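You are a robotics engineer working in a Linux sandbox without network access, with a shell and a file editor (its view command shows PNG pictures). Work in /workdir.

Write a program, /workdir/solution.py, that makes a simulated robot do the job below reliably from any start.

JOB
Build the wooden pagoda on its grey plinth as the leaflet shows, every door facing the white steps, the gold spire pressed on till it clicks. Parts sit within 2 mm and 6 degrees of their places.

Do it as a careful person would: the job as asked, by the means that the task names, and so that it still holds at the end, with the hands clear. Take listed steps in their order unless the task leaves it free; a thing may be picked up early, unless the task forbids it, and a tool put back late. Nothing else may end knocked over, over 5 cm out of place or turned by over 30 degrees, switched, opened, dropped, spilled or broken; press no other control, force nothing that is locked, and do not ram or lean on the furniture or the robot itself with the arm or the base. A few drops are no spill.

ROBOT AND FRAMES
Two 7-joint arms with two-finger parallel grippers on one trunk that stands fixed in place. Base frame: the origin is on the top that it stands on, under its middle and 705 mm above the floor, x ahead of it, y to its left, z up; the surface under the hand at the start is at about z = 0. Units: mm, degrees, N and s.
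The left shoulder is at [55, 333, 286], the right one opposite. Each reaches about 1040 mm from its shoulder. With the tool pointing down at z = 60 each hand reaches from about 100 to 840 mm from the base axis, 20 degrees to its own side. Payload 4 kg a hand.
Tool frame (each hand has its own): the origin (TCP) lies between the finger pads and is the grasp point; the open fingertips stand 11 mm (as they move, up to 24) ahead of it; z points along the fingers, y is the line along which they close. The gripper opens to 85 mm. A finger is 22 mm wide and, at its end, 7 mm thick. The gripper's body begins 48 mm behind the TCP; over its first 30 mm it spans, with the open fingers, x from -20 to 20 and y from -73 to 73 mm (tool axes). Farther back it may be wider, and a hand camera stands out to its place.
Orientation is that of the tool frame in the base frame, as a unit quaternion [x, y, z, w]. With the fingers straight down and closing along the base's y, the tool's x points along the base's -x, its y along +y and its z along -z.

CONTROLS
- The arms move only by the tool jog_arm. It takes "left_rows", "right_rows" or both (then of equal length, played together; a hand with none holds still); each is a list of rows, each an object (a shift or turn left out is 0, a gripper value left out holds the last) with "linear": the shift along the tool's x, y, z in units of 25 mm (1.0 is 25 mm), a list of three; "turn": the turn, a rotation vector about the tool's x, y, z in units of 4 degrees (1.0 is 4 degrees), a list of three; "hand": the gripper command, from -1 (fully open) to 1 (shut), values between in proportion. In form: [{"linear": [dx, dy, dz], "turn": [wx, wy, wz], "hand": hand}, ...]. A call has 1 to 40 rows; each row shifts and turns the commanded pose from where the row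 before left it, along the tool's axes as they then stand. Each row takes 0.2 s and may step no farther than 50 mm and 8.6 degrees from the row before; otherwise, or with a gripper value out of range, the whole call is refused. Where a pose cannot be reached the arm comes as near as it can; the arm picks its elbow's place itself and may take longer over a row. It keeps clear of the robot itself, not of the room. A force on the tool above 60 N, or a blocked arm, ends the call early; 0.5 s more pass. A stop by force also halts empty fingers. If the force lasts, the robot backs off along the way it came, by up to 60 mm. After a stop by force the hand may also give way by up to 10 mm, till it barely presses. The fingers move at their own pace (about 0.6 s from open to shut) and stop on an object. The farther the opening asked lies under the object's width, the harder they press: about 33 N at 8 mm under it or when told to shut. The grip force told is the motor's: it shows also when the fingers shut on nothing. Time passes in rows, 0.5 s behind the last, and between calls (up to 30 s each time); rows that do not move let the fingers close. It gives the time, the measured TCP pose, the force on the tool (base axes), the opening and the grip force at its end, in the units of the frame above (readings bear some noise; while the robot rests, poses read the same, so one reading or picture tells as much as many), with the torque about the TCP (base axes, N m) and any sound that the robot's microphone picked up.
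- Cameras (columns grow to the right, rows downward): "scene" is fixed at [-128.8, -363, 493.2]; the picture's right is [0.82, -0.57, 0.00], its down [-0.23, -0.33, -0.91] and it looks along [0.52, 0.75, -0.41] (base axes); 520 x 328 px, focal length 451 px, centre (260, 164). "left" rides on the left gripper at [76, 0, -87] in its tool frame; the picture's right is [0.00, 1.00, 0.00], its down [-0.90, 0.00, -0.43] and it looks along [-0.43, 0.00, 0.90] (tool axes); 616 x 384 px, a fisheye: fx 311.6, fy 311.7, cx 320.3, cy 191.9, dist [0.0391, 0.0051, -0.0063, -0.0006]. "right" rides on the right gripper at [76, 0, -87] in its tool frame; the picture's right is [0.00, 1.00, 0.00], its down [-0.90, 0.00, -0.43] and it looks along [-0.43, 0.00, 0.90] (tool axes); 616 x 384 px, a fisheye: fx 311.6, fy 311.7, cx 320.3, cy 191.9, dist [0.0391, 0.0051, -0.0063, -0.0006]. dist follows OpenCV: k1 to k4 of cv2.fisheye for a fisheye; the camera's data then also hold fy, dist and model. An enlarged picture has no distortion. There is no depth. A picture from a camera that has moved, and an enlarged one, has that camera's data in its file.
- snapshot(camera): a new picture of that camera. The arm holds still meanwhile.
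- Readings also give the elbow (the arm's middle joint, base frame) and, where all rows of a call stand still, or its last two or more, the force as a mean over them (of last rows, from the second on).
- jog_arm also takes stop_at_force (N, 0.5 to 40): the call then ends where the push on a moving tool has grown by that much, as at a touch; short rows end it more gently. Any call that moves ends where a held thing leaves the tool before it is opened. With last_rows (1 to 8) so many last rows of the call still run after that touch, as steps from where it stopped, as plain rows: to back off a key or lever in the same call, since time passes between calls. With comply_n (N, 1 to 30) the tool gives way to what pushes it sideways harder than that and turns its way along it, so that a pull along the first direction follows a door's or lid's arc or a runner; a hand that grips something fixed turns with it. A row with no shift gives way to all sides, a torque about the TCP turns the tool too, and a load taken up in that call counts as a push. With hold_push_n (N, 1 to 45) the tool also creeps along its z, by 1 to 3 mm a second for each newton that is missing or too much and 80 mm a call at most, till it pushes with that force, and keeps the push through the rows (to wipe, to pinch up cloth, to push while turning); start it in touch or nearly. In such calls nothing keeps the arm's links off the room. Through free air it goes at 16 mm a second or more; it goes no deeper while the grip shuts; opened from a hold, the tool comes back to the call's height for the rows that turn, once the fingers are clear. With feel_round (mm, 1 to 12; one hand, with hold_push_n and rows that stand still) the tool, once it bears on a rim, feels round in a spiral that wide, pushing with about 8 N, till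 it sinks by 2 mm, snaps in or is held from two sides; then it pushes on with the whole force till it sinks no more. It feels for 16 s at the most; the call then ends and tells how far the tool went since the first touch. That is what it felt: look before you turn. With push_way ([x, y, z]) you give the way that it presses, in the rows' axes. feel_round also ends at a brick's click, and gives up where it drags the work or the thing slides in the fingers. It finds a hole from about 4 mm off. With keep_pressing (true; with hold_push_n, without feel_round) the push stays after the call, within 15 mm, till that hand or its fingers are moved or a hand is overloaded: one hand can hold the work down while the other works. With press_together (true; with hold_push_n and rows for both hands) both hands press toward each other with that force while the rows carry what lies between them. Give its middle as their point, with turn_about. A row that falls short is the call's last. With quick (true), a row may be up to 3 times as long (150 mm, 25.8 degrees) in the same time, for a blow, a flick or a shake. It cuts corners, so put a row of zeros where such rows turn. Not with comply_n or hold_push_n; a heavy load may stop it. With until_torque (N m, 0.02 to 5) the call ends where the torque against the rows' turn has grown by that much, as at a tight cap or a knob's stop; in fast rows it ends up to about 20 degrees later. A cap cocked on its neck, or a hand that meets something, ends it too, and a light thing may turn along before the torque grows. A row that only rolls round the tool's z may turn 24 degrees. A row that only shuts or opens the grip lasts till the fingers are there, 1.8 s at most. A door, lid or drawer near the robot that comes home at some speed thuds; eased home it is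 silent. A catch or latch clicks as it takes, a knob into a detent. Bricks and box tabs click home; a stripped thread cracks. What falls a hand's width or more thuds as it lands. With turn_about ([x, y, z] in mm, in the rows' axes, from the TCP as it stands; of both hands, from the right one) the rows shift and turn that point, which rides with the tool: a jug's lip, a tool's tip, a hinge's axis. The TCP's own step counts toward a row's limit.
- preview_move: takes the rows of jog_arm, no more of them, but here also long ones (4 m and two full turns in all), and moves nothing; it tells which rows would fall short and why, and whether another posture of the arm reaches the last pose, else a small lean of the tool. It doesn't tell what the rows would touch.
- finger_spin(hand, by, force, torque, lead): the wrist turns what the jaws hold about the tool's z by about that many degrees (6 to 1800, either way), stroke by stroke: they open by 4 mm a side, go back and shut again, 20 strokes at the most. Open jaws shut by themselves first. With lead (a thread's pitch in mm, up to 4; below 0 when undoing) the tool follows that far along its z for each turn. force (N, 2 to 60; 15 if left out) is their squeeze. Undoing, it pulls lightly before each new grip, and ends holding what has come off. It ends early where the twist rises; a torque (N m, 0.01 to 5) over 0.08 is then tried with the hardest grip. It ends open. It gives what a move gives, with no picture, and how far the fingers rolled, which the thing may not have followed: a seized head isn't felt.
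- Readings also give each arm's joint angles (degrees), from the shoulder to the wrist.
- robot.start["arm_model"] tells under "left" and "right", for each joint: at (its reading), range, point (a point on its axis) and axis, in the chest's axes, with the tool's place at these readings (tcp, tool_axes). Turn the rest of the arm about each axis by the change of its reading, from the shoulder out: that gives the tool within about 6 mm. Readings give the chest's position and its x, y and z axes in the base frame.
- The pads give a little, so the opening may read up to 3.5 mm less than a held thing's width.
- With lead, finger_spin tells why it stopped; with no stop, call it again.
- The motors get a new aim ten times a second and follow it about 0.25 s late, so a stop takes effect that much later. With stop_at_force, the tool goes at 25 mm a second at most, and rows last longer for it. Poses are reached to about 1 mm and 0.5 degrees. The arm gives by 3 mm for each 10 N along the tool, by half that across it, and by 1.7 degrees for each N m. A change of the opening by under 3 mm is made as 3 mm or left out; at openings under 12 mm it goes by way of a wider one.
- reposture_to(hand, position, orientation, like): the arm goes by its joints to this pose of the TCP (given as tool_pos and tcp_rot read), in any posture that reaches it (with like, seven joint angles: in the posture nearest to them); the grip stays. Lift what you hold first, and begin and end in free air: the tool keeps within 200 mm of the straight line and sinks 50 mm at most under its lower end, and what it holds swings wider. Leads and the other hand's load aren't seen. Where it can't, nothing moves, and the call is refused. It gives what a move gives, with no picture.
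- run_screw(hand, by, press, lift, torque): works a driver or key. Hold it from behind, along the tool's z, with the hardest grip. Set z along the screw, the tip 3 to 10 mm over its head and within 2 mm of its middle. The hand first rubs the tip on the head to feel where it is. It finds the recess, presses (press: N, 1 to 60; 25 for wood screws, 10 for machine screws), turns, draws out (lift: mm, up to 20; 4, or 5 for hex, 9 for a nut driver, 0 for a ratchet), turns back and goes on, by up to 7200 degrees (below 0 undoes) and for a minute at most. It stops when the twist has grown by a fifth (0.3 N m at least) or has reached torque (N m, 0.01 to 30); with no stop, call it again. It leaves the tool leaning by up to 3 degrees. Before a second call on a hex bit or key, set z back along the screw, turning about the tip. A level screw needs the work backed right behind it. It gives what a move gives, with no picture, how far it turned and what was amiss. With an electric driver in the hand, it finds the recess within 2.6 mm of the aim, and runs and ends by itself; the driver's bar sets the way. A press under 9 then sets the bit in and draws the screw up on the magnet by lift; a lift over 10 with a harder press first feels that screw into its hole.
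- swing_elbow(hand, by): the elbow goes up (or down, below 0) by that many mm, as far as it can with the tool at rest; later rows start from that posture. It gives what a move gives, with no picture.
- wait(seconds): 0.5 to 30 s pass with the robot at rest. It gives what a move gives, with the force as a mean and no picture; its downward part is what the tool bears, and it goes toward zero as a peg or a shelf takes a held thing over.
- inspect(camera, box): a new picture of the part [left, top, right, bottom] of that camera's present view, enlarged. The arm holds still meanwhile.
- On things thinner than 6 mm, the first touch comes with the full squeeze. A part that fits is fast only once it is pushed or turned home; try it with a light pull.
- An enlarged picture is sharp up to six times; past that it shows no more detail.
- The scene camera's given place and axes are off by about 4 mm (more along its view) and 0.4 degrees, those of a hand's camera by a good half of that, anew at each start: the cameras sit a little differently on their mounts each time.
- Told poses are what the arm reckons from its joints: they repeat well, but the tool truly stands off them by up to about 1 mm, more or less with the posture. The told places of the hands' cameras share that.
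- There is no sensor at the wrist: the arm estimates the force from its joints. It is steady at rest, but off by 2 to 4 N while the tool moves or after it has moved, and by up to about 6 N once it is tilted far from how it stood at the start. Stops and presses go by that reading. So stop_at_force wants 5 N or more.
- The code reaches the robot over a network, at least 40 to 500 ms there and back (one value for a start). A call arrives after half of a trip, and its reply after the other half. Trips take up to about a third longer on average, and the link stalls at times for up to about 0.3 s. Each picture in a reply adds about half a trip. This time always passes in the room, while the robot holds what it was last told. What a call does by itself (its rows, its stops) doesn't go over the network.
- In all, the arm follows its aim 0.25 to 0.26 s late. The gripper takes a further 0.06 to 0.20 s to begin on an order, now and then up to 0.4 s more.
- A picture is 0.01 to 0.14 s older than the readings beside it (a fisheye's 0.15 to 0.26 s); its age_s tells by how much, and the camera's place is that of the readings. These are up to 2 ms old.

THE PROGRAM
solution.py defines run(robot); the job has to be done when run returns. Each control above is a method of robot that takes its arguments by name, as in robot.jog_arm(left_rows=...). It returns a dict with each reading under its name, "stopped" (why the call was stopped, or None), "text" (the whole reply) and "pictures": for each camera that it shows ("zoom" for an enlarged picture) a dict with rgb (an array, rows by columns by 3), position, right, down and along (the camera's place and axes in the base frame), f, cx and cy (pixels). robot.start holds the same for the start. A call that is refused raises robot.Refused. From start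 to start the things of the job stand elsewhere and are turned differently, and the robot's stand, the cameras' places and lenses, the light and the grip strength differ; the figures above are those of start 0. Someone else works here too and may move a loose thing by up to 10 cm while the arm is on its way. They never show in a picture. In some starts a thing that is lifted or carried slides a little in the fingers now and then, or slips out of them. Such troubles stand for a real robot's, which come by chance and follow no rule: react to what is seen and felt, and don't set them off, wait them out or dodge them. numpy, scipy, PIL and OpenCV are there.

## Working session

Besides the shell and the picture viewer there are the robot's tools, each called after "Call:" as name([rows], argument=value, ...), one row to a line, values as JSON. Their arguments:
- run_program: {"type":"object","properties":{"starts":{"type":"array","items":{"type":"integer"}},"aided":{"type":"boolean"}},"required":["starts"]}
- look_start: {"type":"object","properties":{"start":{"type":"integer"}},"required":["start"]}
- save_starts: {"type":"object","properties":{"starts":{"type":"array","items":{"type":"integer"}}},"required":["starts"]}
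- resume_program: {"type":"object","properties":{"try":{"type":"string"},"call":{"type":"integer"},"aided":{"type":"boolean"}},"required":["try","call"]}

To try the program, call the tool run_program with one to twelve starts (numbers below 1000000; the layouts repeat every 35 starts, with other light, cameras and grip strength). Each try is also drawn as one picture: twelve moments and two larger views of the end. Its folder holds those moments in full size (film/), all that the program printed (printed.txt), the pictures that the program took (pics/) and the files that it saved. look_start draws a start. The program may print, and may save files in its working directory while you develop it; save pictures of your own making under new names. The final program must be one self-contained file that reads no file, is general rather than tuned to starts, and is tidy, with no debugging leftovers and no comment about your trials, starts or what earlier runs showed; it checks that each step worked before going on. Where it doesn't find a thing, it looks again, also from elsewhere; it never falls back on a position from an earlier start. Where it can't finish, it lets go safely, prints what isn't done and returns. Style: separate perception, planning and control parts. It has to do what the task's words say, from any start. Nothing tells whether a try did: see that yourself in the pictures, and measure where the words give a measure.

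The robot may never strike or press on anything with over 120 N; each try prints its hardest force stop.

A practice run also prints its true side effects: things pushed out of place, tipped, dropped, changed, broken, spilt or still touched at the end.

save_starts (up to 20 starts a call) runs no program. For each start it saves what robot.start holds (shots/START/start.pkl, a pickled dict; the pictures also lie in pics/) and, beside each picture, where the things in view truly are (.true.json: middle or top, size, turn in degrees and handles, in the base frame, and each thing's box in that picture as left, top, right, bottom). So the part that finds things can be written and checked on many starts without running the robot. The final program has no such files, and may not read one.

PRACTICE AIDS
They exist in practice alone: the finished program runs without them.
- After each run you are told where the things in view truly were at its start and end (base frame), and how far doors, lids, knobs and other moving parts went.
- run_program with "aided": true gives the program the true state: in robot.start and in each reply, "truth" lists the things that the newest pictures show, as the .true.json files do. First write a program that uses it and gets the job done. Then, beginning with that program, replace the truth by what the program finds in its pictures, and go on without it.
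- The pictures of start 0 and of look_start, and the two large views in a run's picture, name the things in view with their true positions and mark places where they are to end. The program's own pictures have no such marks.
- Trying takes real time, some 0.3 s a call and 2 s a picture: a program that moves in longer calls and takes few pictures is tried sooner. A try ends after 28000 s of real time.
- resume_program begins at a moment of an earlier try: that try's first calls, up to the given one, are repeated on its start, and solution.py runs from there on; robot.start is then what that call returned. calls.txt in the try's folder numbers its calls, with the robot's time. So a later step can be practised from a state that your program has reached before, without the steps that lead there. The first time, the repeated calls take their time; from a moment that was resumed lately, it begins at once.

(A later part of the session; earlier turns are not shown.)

```bash
cd /workdir && ls && wc -l src/* && cat mk.sh && cat ed.py && cat src/h_build.py
```

```text
dev.py
dims.py
ed.py
ev.sh
exp_common.py
k0.py
keep_017.py
lg.sh
lib0.py
m2.py
mk.sh
mont.py
o1.txt
o2.txt
p1.py
p2.py
p3.py
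p4.py
p5.py
p6.py
p7.py
p8.py
pics
q1.py
q2.py
q3.py
runs
shots
solution.py
src
src_v1
start0
t1.py
t10.py
t11.py
t12.py
t13.py
t14.py
t15.py
t16.py
t17.py
t2.py
t3.py
t4.py
t5.py
t6.py
t7.py
t8.py
t9.py
tab.py
tk.py
v
v.png
walls.npy
z_debug.py
   84 src/a_geometry.py
  185 src/b_shapes.py
   72 src/c0_picture.py
   93 src/c1_fit.py
  210 src/c2_find.py
   87 src/d_kinematics.py
  385 src/e_plan.py
  129 src/f_arm.py
   54 src/g_move.py
  214 src/g_scout.py
  326 src/h_build.py
 1839 total
#!/bin/sh
cd /workdir && cat src/[a-h]*.py > solution.py
[ "$1" = final ] || cat z_debug.py >> solution.py
python -c "import ast;ast.parse(open('solution.py').read())" && wc -l solution.py
def sub(path, old, new, count=1):
    s=open(path).read(); assert old in s,(path,old); open(path,'w').write(s.replace(old,new,count))
def cut(path, first, nxt, new):
    s=open(path).read(); a=s.index(first); b=s.index(nxt,a+1) if nxt else len(s); open(path,'w').write(s[:a]+new+s[b:])


PATIENCE = 30                   # steps that one part may cost; a setback counts as three
PLUMB_CHECKS = 4
PLUMB_LIMIT = 1.0               # how far the top may stand off the axis
SPIRE_SHOULDER = 19.5
SPIRE_PUSHES = (16, 24, 32, 40)


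class Builder:
    """Puts the parts on the tower in the leaflet's order, and checks each one."""

    def __init__(self, robot):
        self.troubles = (Setback, robot.Refused)
        self.mover = Mover(robot)
        self.scout = Scout(self.mover)
        self.arms, self.room, self.places = self.mover.arms, self.mover.room, self.mover.room.places
        self.tower = [PLINTH]
        self.front = 0.0
        self.clicked = False
        self.plumb_checks = PLUMB_CHECKS

    # ----- the tower -----
    def seat(self):
        """Where the next part has to sit."""
        top = self.tower[-1]
        return upright(self.places[top][:3, 3] + UP * top.seat, self.front)

    def note_tower(self):
        """Set the whole tower by where its top part was last seen, unless that has come off."""
        top = self.tower[-1]
        T, height = self.places[top], sum(part.seat for part in self.tower[:-1])
        if top is not PLINTH and (abs(T[2, 3] - height) > 6 or tilt_of(T) > 4):
            self.tower.pop()
            raise Setback(f"the {top.name} no longer sits on the tower")
        if top.period:
            self.front += wrap(yaw_of(T) - self.front, top.period)
        for k, part in enumerate(self.tower):
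            self.room.note(part, upright(T[:3, 3] - UP * sum(one.seat for one in self.tower[k:-1]), self.front))
            if part.kind == "storey":
                self.scout.walls[part] = ["door", "window", "window", "window"]

    def sits(self, part):
        """Whether the part, as last seen, is home on top of the tower and faces the right way."""
        T = self.places[part]
        off = (T - self.seat())[:3, 3]
        if part is SPIRE:
            return self.clicked and np.linalg.norm(off) < 8
        turn = wrap(yaw_of(T) - self.front, 360 if part.kind == "storey" else part.period)
        return np.linalg.norm(off[:2]) < 18 and abs(off[2]) < 3.5 and tilt_of(T) < 3 and abs(turn) < 6 and self.scout.knows_front(part)

    # ----- taking and leaving -----
    def stopovers(self, part, now):
        return plan_stopovers(self.room, part, now, seats_like(part, self.seat()))

    def fetch(self, part):
        """Take the part in a grip that suits its seat or, failing that, a place for a new grip."""
        before = self.places[part]
        arm = None
        if self.scout.knows_front(part):
            arm, load = plan_transfer(self.room, part, mounting_grips(part), seats_like(part, self.seat()))
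        if arm is None:
            arm, load = plan_transfer(self.room, part, righting_grips(part, before), *self.stopovers(part, before))
        if arm is None:
            self.scout.lose(part, before)
            raise Setback(f"no hand can take the {part.name} as it lies")
        say("plan", part.name, arm.name, "lean", round(tilt_of(load.grip)) - 180)
        if self.grasp(arm, load) is not None:
            arm.move(raised(arm.tool, 30), 10)
            if not self.scout.measure_load(arm):
                self.room.tried.append(load.tool_for(before))
                self.set_down(arm)

    def grasp(self, arm, load):
        """Close the fingers on a part; gives its pose just before, or None if it has been moved."""
        part, before = load.part, self.places[load.part]
        self.mover.travel(arm, raised(load.tool_for(before), LOOK_HEIGHT))
        T = self.scout.locate(arm, part)
        if np.linalg.norm((T - before)[:3, 3]) > 15 or np.linalg.norm(turn_between(before, T)) > 10:
            return None
        goal = load.tool_for(T)
        self.room.tried.append(goal)
        arm.move(drawn_back(goal, 40), opening=load.width + GRIP_PLAY)
        arm.move(goal, 4, stop_at_force=8)
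        if np.linalg.norm((arm.tool - goal)[:3, 3]) > 4:
            raise Setback(f"the fingers met something on their way to the {part.name}")
        if in_view(self.room, arm, arm.tool, apply(T, part.shell), [part]).mean() > 0.5:
            T = self.scout.measure_between_fingers(arm, part)
            arm.move(load.tool_for(T))
        arm.grip(0)
        if abs(arm.opening - load.width) > 4:
            arm.grip(load.width + GRIP_PLAY)
            raise Setback(f"the fingers did not close squarely on the {part.name}")
        del self.places[part]
        arm.load, arm.heard_click = Load(part, inverse(arm.tool) @ T, load.width), False
        self.room.tried.pop()
        return T

    def release(self, arm):
        """Let go of the load, draw off and see how it has come to rest."""
        part, width = arm.load.part, arm.load.width
        self.room.note(part, settled(part, arm.carried))
        arm.load = None
        arm.grip(width + GRIP_PLAY)
        self.mover.withdraw(arm)
        self.scout.locate(arm, part, LOOSE_DOUBT)

    def set_down(self, arm):
        """Lower the load straight down till something bears it, and let go."""
        arm.move(raised(arm.tool, -arm.load.part.foot(arm.carried) - 8), 2.5, stop_at_force=7)
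        self.release(arm)

    def put_aside(self, arm):
        goal = plan_goal(self.room, arm, *self.stopovers(arm.load.part, arm.carried))
        if goal is None:
            self.room.tried.append(raised(arm.tool, -30))
            return self.set_down(arm)
        say("aside", arm.load.part.name, goal[:3, 3].round(), round(yaw_of(goal)), round(tilt_of(goal)))
        self.mover.travel(arm, arm.load.tool_for(raised(goal, 35)))
        self.scout.measure_load(arm)
        arm.move(arm.load.tool_for(raised(goal, 15)), 8)
        self.set_down(arm)

    # ----- mounting -----
    def sight_tower(self, arm, seat):
        """Carry the load to where the camera sees the tower's top past it, and measure that."""
        top, tool = self.tower[-1], arm.load.tool_for(seat)
        aside = unit(tool[:3, 1] * [1, 1, 0])
        ahead = np.cross(aside, UP)
        shifts = [x * ahead + y * aside + (TENON + z) * UP
                  for x in range(-105, 106, 15) for y in range(-120, 121, 20) for z in (30, 55)]
        body, peg = (apply(self.places[top], points) for points in (top.shell, top.corners[top.corners[:, 2] >= top.seat]))

        def worth(_, T):
            seen = [in_view(self.room, arm, T, points, self.tower).mean() for points in (body, peg)]
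            askew = np.linalg.norm((apply(T, arm.eye) - seat[:3, 3])[:2])
            return min(seen[0], 0.6 if top is PLINTH else 0.85) + seen[1] - askew / 400 - np.linalg.norm((T - tool)[:3, 3]) / 1000

        _, view = plan_view(self.room, [arm], np.array([shifted(tool, shift) for shift in shifts]), worth)
        if view is None:
            raise Setback("the tower cannot be seen past the load")
        say("view", apply(inverse(tool), view[:3, 3]).round())
        self.mover.travel(arm, view)
        arm.pause()
        self.scout.locate(arm, top)
        self.note_tower()

    def insert(self, arm, seat):
        """Bring the load over its seat and down onto it; whether it went home."""
        def height():
            return arm.carried[2, 3] - seat[2, 3]

        for clear, step in ((22, 20), (10, 6)):
            arm.move(arm.load.tool_for(raised(seat, TENON + clear)), step)
        if not self.scout.measure_load(arm):
            return False
        reply = arm.move(arm.load.tool_for(raised(seat, TENON + 2)), 3, stop_at_force=8)
        say("hover error", (arm.carried - seat)[:3, 3].round(2))
        if not reply["stopped"]:
            arm.move(arm.load.tool_for(raised(seat, -7)), 1.5, stop_at_force=8)
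        say("lowered", arm.load.part.name, (arm.carried - seat)[:3, 3].round(2))
        if 3 < height() < TENON + 3 and not arm.heard_click:
            arm.feel_in(10)
            say("felt", (arm.carried - seat)[:3, 3].round(2))
        if abs(height()) > 2.5:
            self.scout.measure_load(arm)
        if arm.load.part is SPIRE:
            return -3 < height() < 5 and self.press_spire(arm)
        return abs(height()) < 3

    def press_spire(self, arm):
        """Take the spire anew with the fingertips on its shoulder, and press ever harder till it clicks."""
        if not arm.heard_click:
            T, arm.load = arm.carried, None
            self.room.note(SPIRE, T)
            arm.grip(SPIRE.grip_width + GRIP_PLAY)
            arm.move(raised(arm.tool, T[2, 3] + SPIRE_SHOULDER - apply(arm.tool, UP * fingertip(SPIRE.grip_width))[2]), 5)
            arm.grip(0)
            del self.places[SPIRE]
            arm.load, start = Load(SPIRE, inverse(arm.tool) @ T, SPIRE.grip_width), arm.tool
            for push in SPIRE_PUSHES:
                if not arm.heard_click:
                    arm.move(raised(start, -0.35 * push - 8), 1.0, stop_at_force=push)
                    say("pressed", push, (arm.carried - self.seat())[:3, 3].round(2), arm.opening)
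            if not arm.heard_click:
                arm.follow([arm.tool] * 10, hold_push_n=45, push_way=(-arm.tool[2, :3]).tolist())
        self.clicked = arm.heard_click
        return self.clicked

    @staticmethod
    def slide_to(arm, point):
        """Shift a seated load sideways within the play of the joints under it."""
        for _ in range(3):
            shift = (point - arm.carried[:3, 3]) * (1, 1, 0)
            if np.linalg.norm(shift) > 0.35:
                arm.move(shifted(arm.tool, shift))
        say("slid", ((arm.carried[:3, 3] - point)).round(1))

    def mount(self, arm):
        """Set the load on the tower; False if that cannot be done in this grip."""
        part = arm.load.part
        for _ in range(4):
            seat = plan_goal(self.room, arm, seats_like(part, self.seat()))
            if seat is None or not self.scout.knows_front(part) or arm.load.lean > MOUNTING_LEAN[part.kind] + 5:
                return False
            before = self.seat()
            self.sight_tower(arm, seat)
            if np.linalg.norm((self.seat() - before)[:3, 3]) > 15 or not self.scout.measure_load(arm):
                continue
            seat = self.seat() @ inverse(before) @ seat
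            if self.insert(arm, seat):
                arm.move(arm.load.tool_for(raised(seat, arm.carried[2, 3] - seat[2, 3] + 1)))
                self.release(arm)
                return True
            arm.move(raised(arm.tool, 30), 10)
        return False

    def plumb(self):
        """Measure how far the play of the joints has set the top off the axis, and shift it back."""
        self.plumb_checks -= 1
        top, offsets = self.tower[-1], []
        arm, views = plan_opposite_views(self.room, self.places[PLINTH][:3, 3])
        for view in views:
            self.mover.travel(arm, view)
            arm.pause()
            self.scout.locate(arm, top)
            self.note_tower()
            offsets.append(self.scout.measure_offset(arm, top))
        offset = sum(offsets, np.zeros(3)) / 2
        say("PLUMB", offset.round(1))
        if np.linalg.norm(offset) < PLUMB_LIMIT:
            self.plumb_checks = 0
            return
        arm, load = plan_transfer(self.room, top, mounting_grips(top), [self.places[top]])
        T = self.grasp(arm, load) if arm else None
        if T is not None:
            self.tower.pop()
            if self.scout.measure_load(arm):
                self.slide_to(arm, T[:3, 3] - offset)
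            self.release(arm)

    # ----- the whole job -----
    def step(self):
        """Do the next thing that the state of the work calls for."""
        top, part = self.tower[-1], KIT[len(self.tower)]
        holder = next((arm for arm in self.arms if arm.load), None)
        if holder:
            if holder.load.part is not part or top not in self.places or not self.mount(holder):
                self.put_aside(holder)
        elif top not in self.places:
            self.scout.search(top)
            self.note_tower()
        elif part is SPIRE and self.plumb_checks:
            self.plumb()
        elif part not in self.places:
            self.scout.search(part)
        elif self.sits(part):
            say("SEATED", part.name, (self.places[part] - self.seat())[:3, 3].round(1), round(wrap(yaw_of(self.places[part]) - self.front, 90), 1))
            self.tower.append(part)
            self.note_tower()
            self.room.tried.clear()
        elif not self.scout.knows_front(part) and tilt_of(self.places[part]) < 15:
            self.scout.find_door(part)
        else:
            self.fetch(part)

    def recover(self, trouble):
        """Take note of a lost part, and get the hands clear of whatever they were at."""
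        if isinstance(trouble, Slip):
            self.scout.lose(trouble.part, upright(trouble.pose[:3, 3] * (1, 1, 0)))
        for arm in self.arms:
            if arm.load and arm.load.part is SPIRE and arm.heard_click:
                self.clicked = True
                self.release(arm)
            elif arm.load:
                self.scout.measure_load(arm)
                if self.room.clearance(arm, arm.joints[None], arm.opening, arm.load, floor=TRAY_RIM)[0] < 12:
                    arm.move(raised(arm.tool, 25), 10)
            elif arm.opening < OPEN - 3:
                self.mover.withdraw(arm)

    def finish(self):
        """Set down what is still held, and take the hands away."""
        for arm in self.arms:
            if arm.load:
                with contextlib.suppress(*self.troubles):
                    self.set_down(arm)
        for arm in self.arms * 2:
            with contextlib.suppress(*self.troubles):
                self.mover.rest(arm)
        missing = [part.name for part in KIT[len(self.tower):]]
        print(f"Not done: the {', the '.join(missing)}." if missing else "The pagoda is built.")

    def build(self):
        self.mover.unfold()
        self.scout.survey()
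        if PLINTH in self.places:
            self.note_tower()
        steps, trouble = collections.Counter(), None
        while len(self.tower) < len(KIT) and steps[len(self.tower)] < PATIENCE:
            steps[len(self.tower)] += 1
            try:
                if trouble:
                    trouble, pending = None, trouble
                    self.recover(pending)
                self.step()
            except self.troubles as setback:
                print(f"Setback: {setback}.")
                steps[len(self.tower)] += 2
                trouble = setback
        self.finish()


def say(*words):
    print(*(f"[{w.pose[:3, 3].round(1)} y{yaw_of(w.pose):.1f} t{tilt_of(w.pose):.1f} c{w.colour:.2f} a{w.agreement:.2f} v{w.coverage:.2f}]"
            if isinstance(w, Sighting) else w for w in words))


def say_reply(reply):
    if reply.get("heard") or (reply.get("stopped") and "grown" not in reply["stopped"]):
        print("  reply", reply.get("clock"), reply.get("heard"), str(reply.get("stopped"))[:200])


def run(robot):
    np.set_printoptions(suppress=True, precision=2, linewidth=200)
    Builder(robot).build()
```

```bash
cd /workdir && cat src/g_scout.py src/g_move.py src/f_arm.py
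```

```text
# How far a guess may be off: three shifts (mm) and three turns (degrees)
FAR_DOUBT = (8, 8, 2, 0, 0, 5)
NEAR_DOUBT = (6, 6, 1.5, 0.3, 0.3, 5)
LOOSE_DOUBT = (5, 5, 5, 5, 5, 5)
FALLEN_DOUBT = (8, 8, 8, 12, 12, 12)
PLUMB_DOUBT = (3, 3, 1.5, 0, 0, 3)
HELD_DOUBT = (4, 1, 3, 0.7, 8, 0.7)
TILES = ([10, 0, 240, 250], [205, 0, 435, 250], [400, 0, 616, 250])


class Scout:
    """Points the cameras, and keeps the room's record of the parts up to date."""

    def __init__(self, mover):
        self.mover, self.room, self.places = mover, mover.room, mover.room.places
        self.walls = {}         # what has been seen of each storey's four walls
        self.decoys = []        # colours and places of things that only looked like a part

    def lose(self, part, T):
        self.places.pop(part, None)
        self.walls.pop(part, None)
        self.room.traces[part] = T

    def record(self, part, T, picture, covers):
        if tilt_of(T) < 2.5:
            T = upright(T[:3, 3], yaw_of(T))
            if part is not PLINTH and T[2, 3] < TRAY_FLOOR + 4:
                self.room.spots[part] = T
        self.room.note(part, T)
        if part.kind == "storey":
            self.note_walls(part, wall_kinds(picture, part, T, covers))

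    def note_walls(self, part, kinds):
        """Add to what is known of a storey's walls; once its door is known, its pose has that in front."""
        known = self.walls.get(part, kinds)
        if all(None in pair or pair[0] == pair[1] for pair in zip(kinds, known)):
            kinds = [new or old for new, old in zip(kinds, known)]
        if kinds.count("window") == 3:
            kinds = [kind or "door" for kind in kinds]
        say("walls", part.name, kinds)
        if kinds.count("door") == 1:
            self.places[part] = self.places[part] @ upright((0, 0, 0), 90 * kinds.index("door"))
            kinds = ["door", "window", "window", "window"]
        self.walls[part] = [None] * 4 if kinds.count("door") > 1 or kinds.count("window") > 3 else kinds

    def knows_front(self, part):
        return part.kind != "storey" or self.walls.get(part, [None])[0] == "door"

    def scan(self, arm, stances, doubt):
        """Sightings of parts, each in one of its given stances, in all that the camera sees."""
        covers = arm.covers() + self.room.bodies()
        leads = [(score, part, T) for picture in map(arm.picture, TILES) for part in stances
                 for score, T in candidates(picture, part, stances[part], covers)]
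        seen = list(self.decoys)
        for _, part, T in sorted(leads, key=lambda lead: -lead[0]):
            point = apply(T, part.middle)
            near = [(point - old, 25) for colour, old in seen if colour == part.colour]
            near += [(point - apply(place, other.middle), 22) for other, place in self.places.items()]
            near += [(point[:2] - one.base[:2], 60) for one in self.mover.arms]
            if part in self.places or any(np.linalg.norm(offset) < radius for offset, radius in near):
                continue
            seen.append((part.colour, point))
            picture = arm.zoom(part.at(T), 25)
            found = [(one, recognise(picture, one, stances[one], point, doubt, covers))
                     for one in stances if one.kind == part.kind and one not in self.places]
            part, sighting = max(found, key=lambda pair: pair[1].quality)
            say("lead", round(_, 2), part.name, sighting)
            if sighting.good and sighting.coverage > 0.6 and (part is not PLINTH or steps_show(picture, sighting.pose)):
                yield part, sighting.pose, picture, covers

    def survey(self):
        """Find the kit, laid out upright, from the hands' places over it."""
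        for arm in self.mover.arms:
            stances = {part: [lying(part, 0, floor=0 if part is PLINTH else TRAY_FLOOR)] for part in KIT if part not in self.places}
            if stances:
                for found in self.scan(arm, stances, FAR_DOUBT):
                    self.record(*found)

    def look_from(self, tools, worth):
        """Take a hand to the best of the tool poses that has not been tried; gives its arm, or None."""
        arm, tool = plan_view(self.room, self.mover.arms, tools, worth)
        if arm:
            self.mover.travel(arm, tool)
            self.room.tried.append(tool)
            arm.pause()
        return arm

    def confirm(self, part, T, eye):
        """Accept a part that was seen from one place only if it also shows from another."""
        points, middle = part.at(T), apply(T, part.middle)

        def worth(arm, tool):
            ray = apply(tool, arm.eye) - middle
            apart = unit(ray) @ unit(eye - middle) < 0.97
            return apart * (in_view(self.room, arm, tool, points).mean() - np.linalg.norm(ray) / 1500)

        arm = self.look_from(np.vstack([views_of(middle, distance) for distance in (160, 330)]), worth)
        if arm:
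            picture, covers = arm.zoom(part.at(T), 20), arm.covers() + self.room.bodies()
            sighting = measure(picture, part, T, FALLEN_DOUBT, covers)
            say("confirm", part.name, sighting)
            moved = np.linalg.norm(apply(sighting.pose, part.middle) - middle)
            if sighting.good and sighting.quality > 1.6 and moved < 15 and part.foot(sighting.pose) > -6:
                return self.record(part, sighting.pose, picture, covers)
        self.decoys.append((part.colour, middle))

    def search(self, part):
        """Look for a part from one place after another, first where it was last."""
        trace = self.room.traces.get(part)
        lookouts = [] if trace is None else [(trace[:3, 3] * [1, 1, 0], distance) for distance in (220, 260, 400)]
        span = self.room.ground if len(self.room.ground) else np.array([[300, -450], [300, 450]])
        middle, half = (span.max(0) + span.min(0)) / 2, np.ptp(span, axis=0) / 2 + 40
        lookouts += [(np.array([*(middle + half * (x, y)), 0]), 420) for x in (0, 1, -1) for y in (0, 1, -1)]
        tops = [T[2, 3] + other.seat for other, T in self.places.items() if other is PLINTH or T[2, 3] > TRAY_RIM]
        for point, distance in lookouts:
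            patch = point + [(x, y, TRAY_RIM) for x in range(-120, 121, 40) for y in range(-120, 121, 40)]
            arm = self.look_from(views_of(point, distance), lambda one, T: in_view(self.room, one, T, patch).mean())
            ways = [[lying(part, 0, floor=0)]] if part is PLINTH else [
                fallen_stances(part, TRAY_FLOOR / 2), [lying(part, tip, floor=max(tops, default=0)) for tip in (0, 15)]]
            for stances in ways if arm else []:
                for _, T, picture, _ in self.scan(arm, {part: stances}, FALLEN_DOUBT):
                    self.confirm(part, T, picture.eye)
                    break
                if part in self.places:
                    return
        self.decoys.clear()
        raise Setback(f"the {part.name} is nowhere to be seen")

    def locate(self, arm, part, doubt=None):
        """Measure a resting part afresh from where the hand is; it may have been moved."""
        guess = self.places[part]
        doubt = doubt or (LOOSE_DOUBT if tilt_of(guess) > 1 else NEAR_DOUBT)
        covers = arm.covers() + self.room.bodies([part])
        picture = arm.zoom(part.at(guess), 14)
        sighting = measure(picture, part, guess, doubt, covers)
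        if not sighting.good:
            say("first fit", part.name, sighting)
            self.lose(part, guess)
            covers = arm.covers() + self.room.bodies()
            for _, T in candidates(arm.zoom(part.at(guess), 130), part, [guess], covers)[:3]:
                picture = arm.zoom(part.at(T), 20)
                sighting = recognise(picture, part, [guess], apply(T, part.middle), doubt, covers)
                say("second fit", part.name, sighting)
                if sighting.good and (part is not PLINTH or steps_show(picture, sighting.pose)):
                    break
            else:
                self.room.tried.append(arm.tool)
                raise Setback(f"the {part.name} is not where it was")
        say("located", part.name, sighting, "change", (sighting.pose - guess)[:3, 3].round(1))
        self.record(part, sighting.pose, picture, covers)
        return self.places[part]

    def find_door(self, part):
        """Look at a storey's unseen walls till its door is known."""
        for _ in range(5):
            if self.knows_front(part):
                return
            T, known = self.places[part], self.walls.get(part, [None] * 4)
            walls = [T @ upright((0, 0, 0), 90 * k) @ pose((0, -part.width / 2, 0)) for k in range(4) if known[k] is None]

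            def worth(arm, tool):
                count = 0
                for wall in walls:
                    points = apply(wall, [(x * part.width, 0, z) for x in (-0.5, 0.5) for z in (2, 34)])
                    facing = unit(apply(tool, arm.eye) - wall[:3, 3]) @ -wall[:3, 1]
                    count += facing > 0.28 and in_view(self.room, arm, tool, points, [part]).all()
                return count / 2

            arm = self.look_from(views_of(apply(T, part.middle), 130), worth)
            if arm is None:
                break
            self.locate(arm, part)
        if not self.knows_front(part):
            raise Setback(f"the door of the {part.name} was not seen")

    def measure_between_fingers(self, arm, part):
        """The pose of a part that the open fingers stand round."""
        T, covers = self.places[part], arm.covers() + self.room.bodies([part])
        sighting = measure(arm.zoom(part.at(T), 12), part, T, LOOSE_DOUBT if tilt_of(T) > 1 else NEAR_DOUBT, covers)
        say("before closing", sighting, "change", (sighting.pose - T)[:3, 3].round(1))
        if not sighting.good or np.linalg.norm((sighting.pose - T)[:3, 3]) > 4:
            raise Setback(f"the {part.name} is not between the fingers")
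        return sighting.pose

    def measure_offset(self, arm, top):
        """How far the tower's top stands off the plinth's axis, as one picture shows it."""
        picture = arm.zoom(np.vstack([part.at(self.places[part]) for part in (PLINTH, top)]), 5)
        low, high = (measure(picture, part, self.places[part], PLUMB_DOUBT, arm.covers() + self.room.bodies([part]))
                     for part in (PLINTH, top))
        say("offset", low, high)
        if min(low.agreement, high.agreement) < 0.65:
            raise Setback("the tower's lean could not be made out")
        return (high.pose - low.pose)[:3, 3] * (1, 1, 0)

    def measure_load(self, arm):
        """Measure how the part sits in the fingers; False if that cannot be made out."""
        part, covers = arm.load.part, arm.covers(load=False) + self.room.bodies()
        picture = arm.zoom(part.at(arm.carried), 14)
        guess = arm.carried
        sighting = measure(picture, part, guess, HELD_DOUBT, covers, arm.tool[:3, :3])
        if not sighting.good:
            say("first held", part.name, sighting)
            picture = arm.zoom(part.at(guess), 40)
            sighting = best_of(measure(picture, part, raised(guess, -drop), np.multiply(HELD_DOUBT, 2.5), covers, arm.tool[:3, :3])
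                               for drop in (0, 12, 24))
        say("held", part.name, sighting, "change", (apply(inverse(arm.tool), sighting.pose[:3, 3]) - arm.load.grip[:3, 3]).round(1),
            (inverse(arm.tool)[:3, :3] @ guess[:3, :3] @ turn_between(guess, sighting.pose)).round(1))
        if sighting.good:
            arm.load.grip = inverse(arm.tool) @ sighting.pose
        else:
            arm.pause()
        return sighting.good


class Mover:
    """Takes the arms through free air, one at a time."""

    def __init__(self, robot):
        self.arms = [Arm(robot, name) for name in ("left", "right")]
        self.room = Room(self.arms)

    def travel(self, arm, goal, posture=None):
        for other in self.arms:
            if other is not arm and posture is None:
                self.rest(other)
        self.room.tried.append(goal)
        route = plan_route(self.room, arm, goal, posture)
        if route is None:
            if posture is None:
                self.rest(arm)
            raise Setback(f"there is no clear way for the {arm.name} arm")
        up, postures, down = route
        stops = [postures[0], *swing(postures, 360 if arm.load else 75)]
        legs = [functools.partial(arm.sweep, *pair) for pair in zip(stops, stops[1:-1])]
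        legs.append(functools.partial(arm.sweep, *stops[-2:], raised(goal, down)))
        if up:
            legs.insert(0, functools.partial(arm.move, raised(arm.tool, up)))
        if down:
            legs.append(functools.partial(arm.move, goal, 20))
        for leg in legs:
            tool, joints = arm.tool, arm.joints
            stopped = leg()["stopped"]
            if stopped:
                self.room.caution += 30
                arm.sweep(arm.joints, joints, tool)
                raise Setback(f"the {arm.name} arm was stopped ({stopped})")
        self.room.tried.pop()

    def rest(self, arm):
        if np.abs(arm.joints - RESTING).max() > 10:
            self.travel(arm, arm.kinematics.forward(RESTING)[1][0], RESTING)

    def unfold(self):
        """Raise both hands inward over the work, and only there turn their cameras round."""
        for arm in sorted(self.arms, key=lambda one: abs(one.tool[1, 3])):
            posture = arm.kinematics.solve(pose((330, 240 * arm.side, 565), tool_axes(180, 12)))[0]
            arm.reposture([*posture[:6], np.clip(arm.joints[6], -165, 165)])
            arm.reposture(posture)
            arm.pause()
            any(arm.calibrate() for _ in range(3))

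    @staticmethod
    def withdraw(arm):
        """Draw the empty fingers off a part, up to where the camera sees it whole."""
        arm.move(drawn_back(arm.tool, 35), 15)
        arm.move(raised(arm.tool, LOOK_HEIGHT - 35), opening=OPEN)


# ======================================================================
# Control
# ======================================================================
CARRYING_STEP = 15.0    # mm a row: slow enough that a part which slips out is not flung


class Setback(Exception):
    """A step did not work; the builder looks again and goes on from what it finds."""


class Slip(Setback):
    """A part has left the fingers."""

    def __init__(self, part, T):
        super().__init__(f"the {part.name} slipped out of the fingers")
        self.part, self.pose = part, T


class Arm:
    """One arm with its gripper and camera."""

    def __init__(self, robot, name):
        start = robot.start
        self.robot, self.name, self.load, self.heard_click = robot, name, None, False
        self.kinematics = Kinematics(start["arm_model"][name], pose(start["chest position"], np.array(start["chest axes"]).T))
        self.base = self.kinematics.shoulder
        self.side = np.sign(self.base[1])
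        self.read(start)
        self.lens = Picture(start["pictures"][name])
        self.mount = inverse(self.tool) @ self.lens.pose
        self.eye, self.white = self.mount[:3, 3], np.ones(3)

    def read(self, reply):
        self.tool = pose(reply[f"{self.name}_tool_pos"], Rotation.from_quat(reply[f"{self.name}_tcp_rot"]).as_matrix())
        self.joints = np.array(reply[f"{self.name}_joint angles"], float)
        self.opening = reply[f"{self.name}_gripper_width"]
        self.heard_click |= any(sound in str(reply.get("heard")) for sound in ("snap", "click"))
        say_reply(reply)
        if self.load and self.opening < 3:
            load, self.load = self.load, None
            say("SLIP", load.part.name, (self.tool @ load.grip)[:3, 3].round())
            raise Slip(load.part, self.tool @ load.grip)
        if self.load and "left the tool" in str(reply["stopped"]):
            self.pause()
            raise Setback(f"the {self.load.part.name} shifted in the fingers")
        return reply

    @property
    def carried(self):
        """The pose of the part in the fingers."""
        return self.tool @ self.load.grip

    def follow(self, tools, opening=None, **options):
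        """Jog through the tool poses; gives the last reply."""
        for first in range(0, len(tools), 40):
            poses = [self.tool, *tools[first:first + 40]]
            rows = [{"linear": (apply(inverse(A), B[:3, 3]) / 25).tolist(), "turn": (turn_between(A, B) / 4).tolist()}
                    for A, B in zip(poses, poses[1:])]
            if opening is not None:
                rows[0]["hand"] = 1 - 2 * min(opening, OPEN) / OPEN
            reply = self.read(self.robot.jog_arm(**{f"{self.name}_rows": rows}, **options))
            if reply["stopped"]:
                break
        return reply

    def move(self, goal, step=30.0, opening=None, **options):
        return self.follow(line(self.tool, goal, step), opening, **options)

    def feel_in(self, push):
        """Feel round with the load till it sinks, pressing straight down."""
        self.follow([self.tool] * 10, hold_push_n=push, feel_round=3, push_way=(-self.tool[2, :3]).tolist())

    def grip(self, opening):
        self.read(self.robot.jog_arm(**{f"{self.name}_rows": [{"hand": 1 - 2 * min(opening, OPEN) / OPEN}]}))

    def pause(self):
        self.read(self.robot.wait(seconds=0.5))

    def sweep(self, first, last, goal=None):
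        """Swing from one posture to another: by the joints if the hand is empty, else slowly by rows."""
        if not self.load:
            with contextlib.suppress(self.robot.Refused):
                return self.reposture(last, goal)
        tools = thinned(self.kinematics.forward(np.vstack([first, swing([first, last], 0.25)]))[1], CARRYING_STEP)
        return self.follow(tools if goal is None else [*tools[:-1], goal])

    def reposture(self, q, goal=None):
        goal = self.kinematics.forward(q)[1][0] if goal is None else goal
        return self.read(self.robot.reposture_to(hand=self.name, position=goal[:3, 3].tolist(), like=np.asarray(q).tolist(),
                                                 orientation=Rotation.from_matrix(goal[:3, :3]).as_quat().tolist()))

    def pixels(self, points, tool=None):
        """Where points appear in the camera's whole view."""
        camera = (self.tool if tool is None else tool) @ self.mount
        return self.lens.project(apply(self.lens.pose @ inverse(camera), points))

    def covers(self, tool=None, load=True):
        """What of the hand and its load may stand in the camera's way."""
        tool = self.tool if tool is None else tool
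        held = [(self.load.part.solids, tool @ self.load.grip)] if self.load and load else []
        return [(hand_solids(round(self.opening)), tool), *held]

    def picture(self, box):
        """An enlarged picture of a box of the view, with the camera's place corrected."""
        reply = self.robot.inspect(camera=self.name, box=[int(edge) for edge in box])
        picture = Picture(reply["pictures"]["zoom"], self.white)
        self.tool = picture.pose @ inverse(self.mount)
        picture.eye = apply(self.tool, self.eye)
        return picture

    def zoom(self, points, margin):
        """A picture of the points and of so many mm around them."""
        around = margin * np.array([[1, 0, 0], [-1, 0, 0], [0, 1, 0], [0, -1, 0]])
        pixels = self.pixels(points[:, None] + around).reshape(-1, 2)
        size = np.array([self.lens.width, self.lens.height])
        middle = np.clip((pixels.min(0) + pixels.max(0)) / 2, 20, size - 20)
        half = max(np.ptp(pixels, axis=0).max() / 2, 45)
        return self.picture([*np.maximum(middle - half, 0), *np.minimum(middle + half, size)])

    def calibrate(self):
        """Learn where the camera truly sits, and its colour cast, from the open fingers."""
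        picture = self.picture([170, 200, 470, 340])
        agreement, shift, white = read_fingers(picture, self.tool, self.opening)
        say(self.name, "fingers", round(agreement, 2), shift.round(1))
        if agreement > 0.6:
            self.eye, self.white = self.eye + shift, white
        return agreement > 0.6
```

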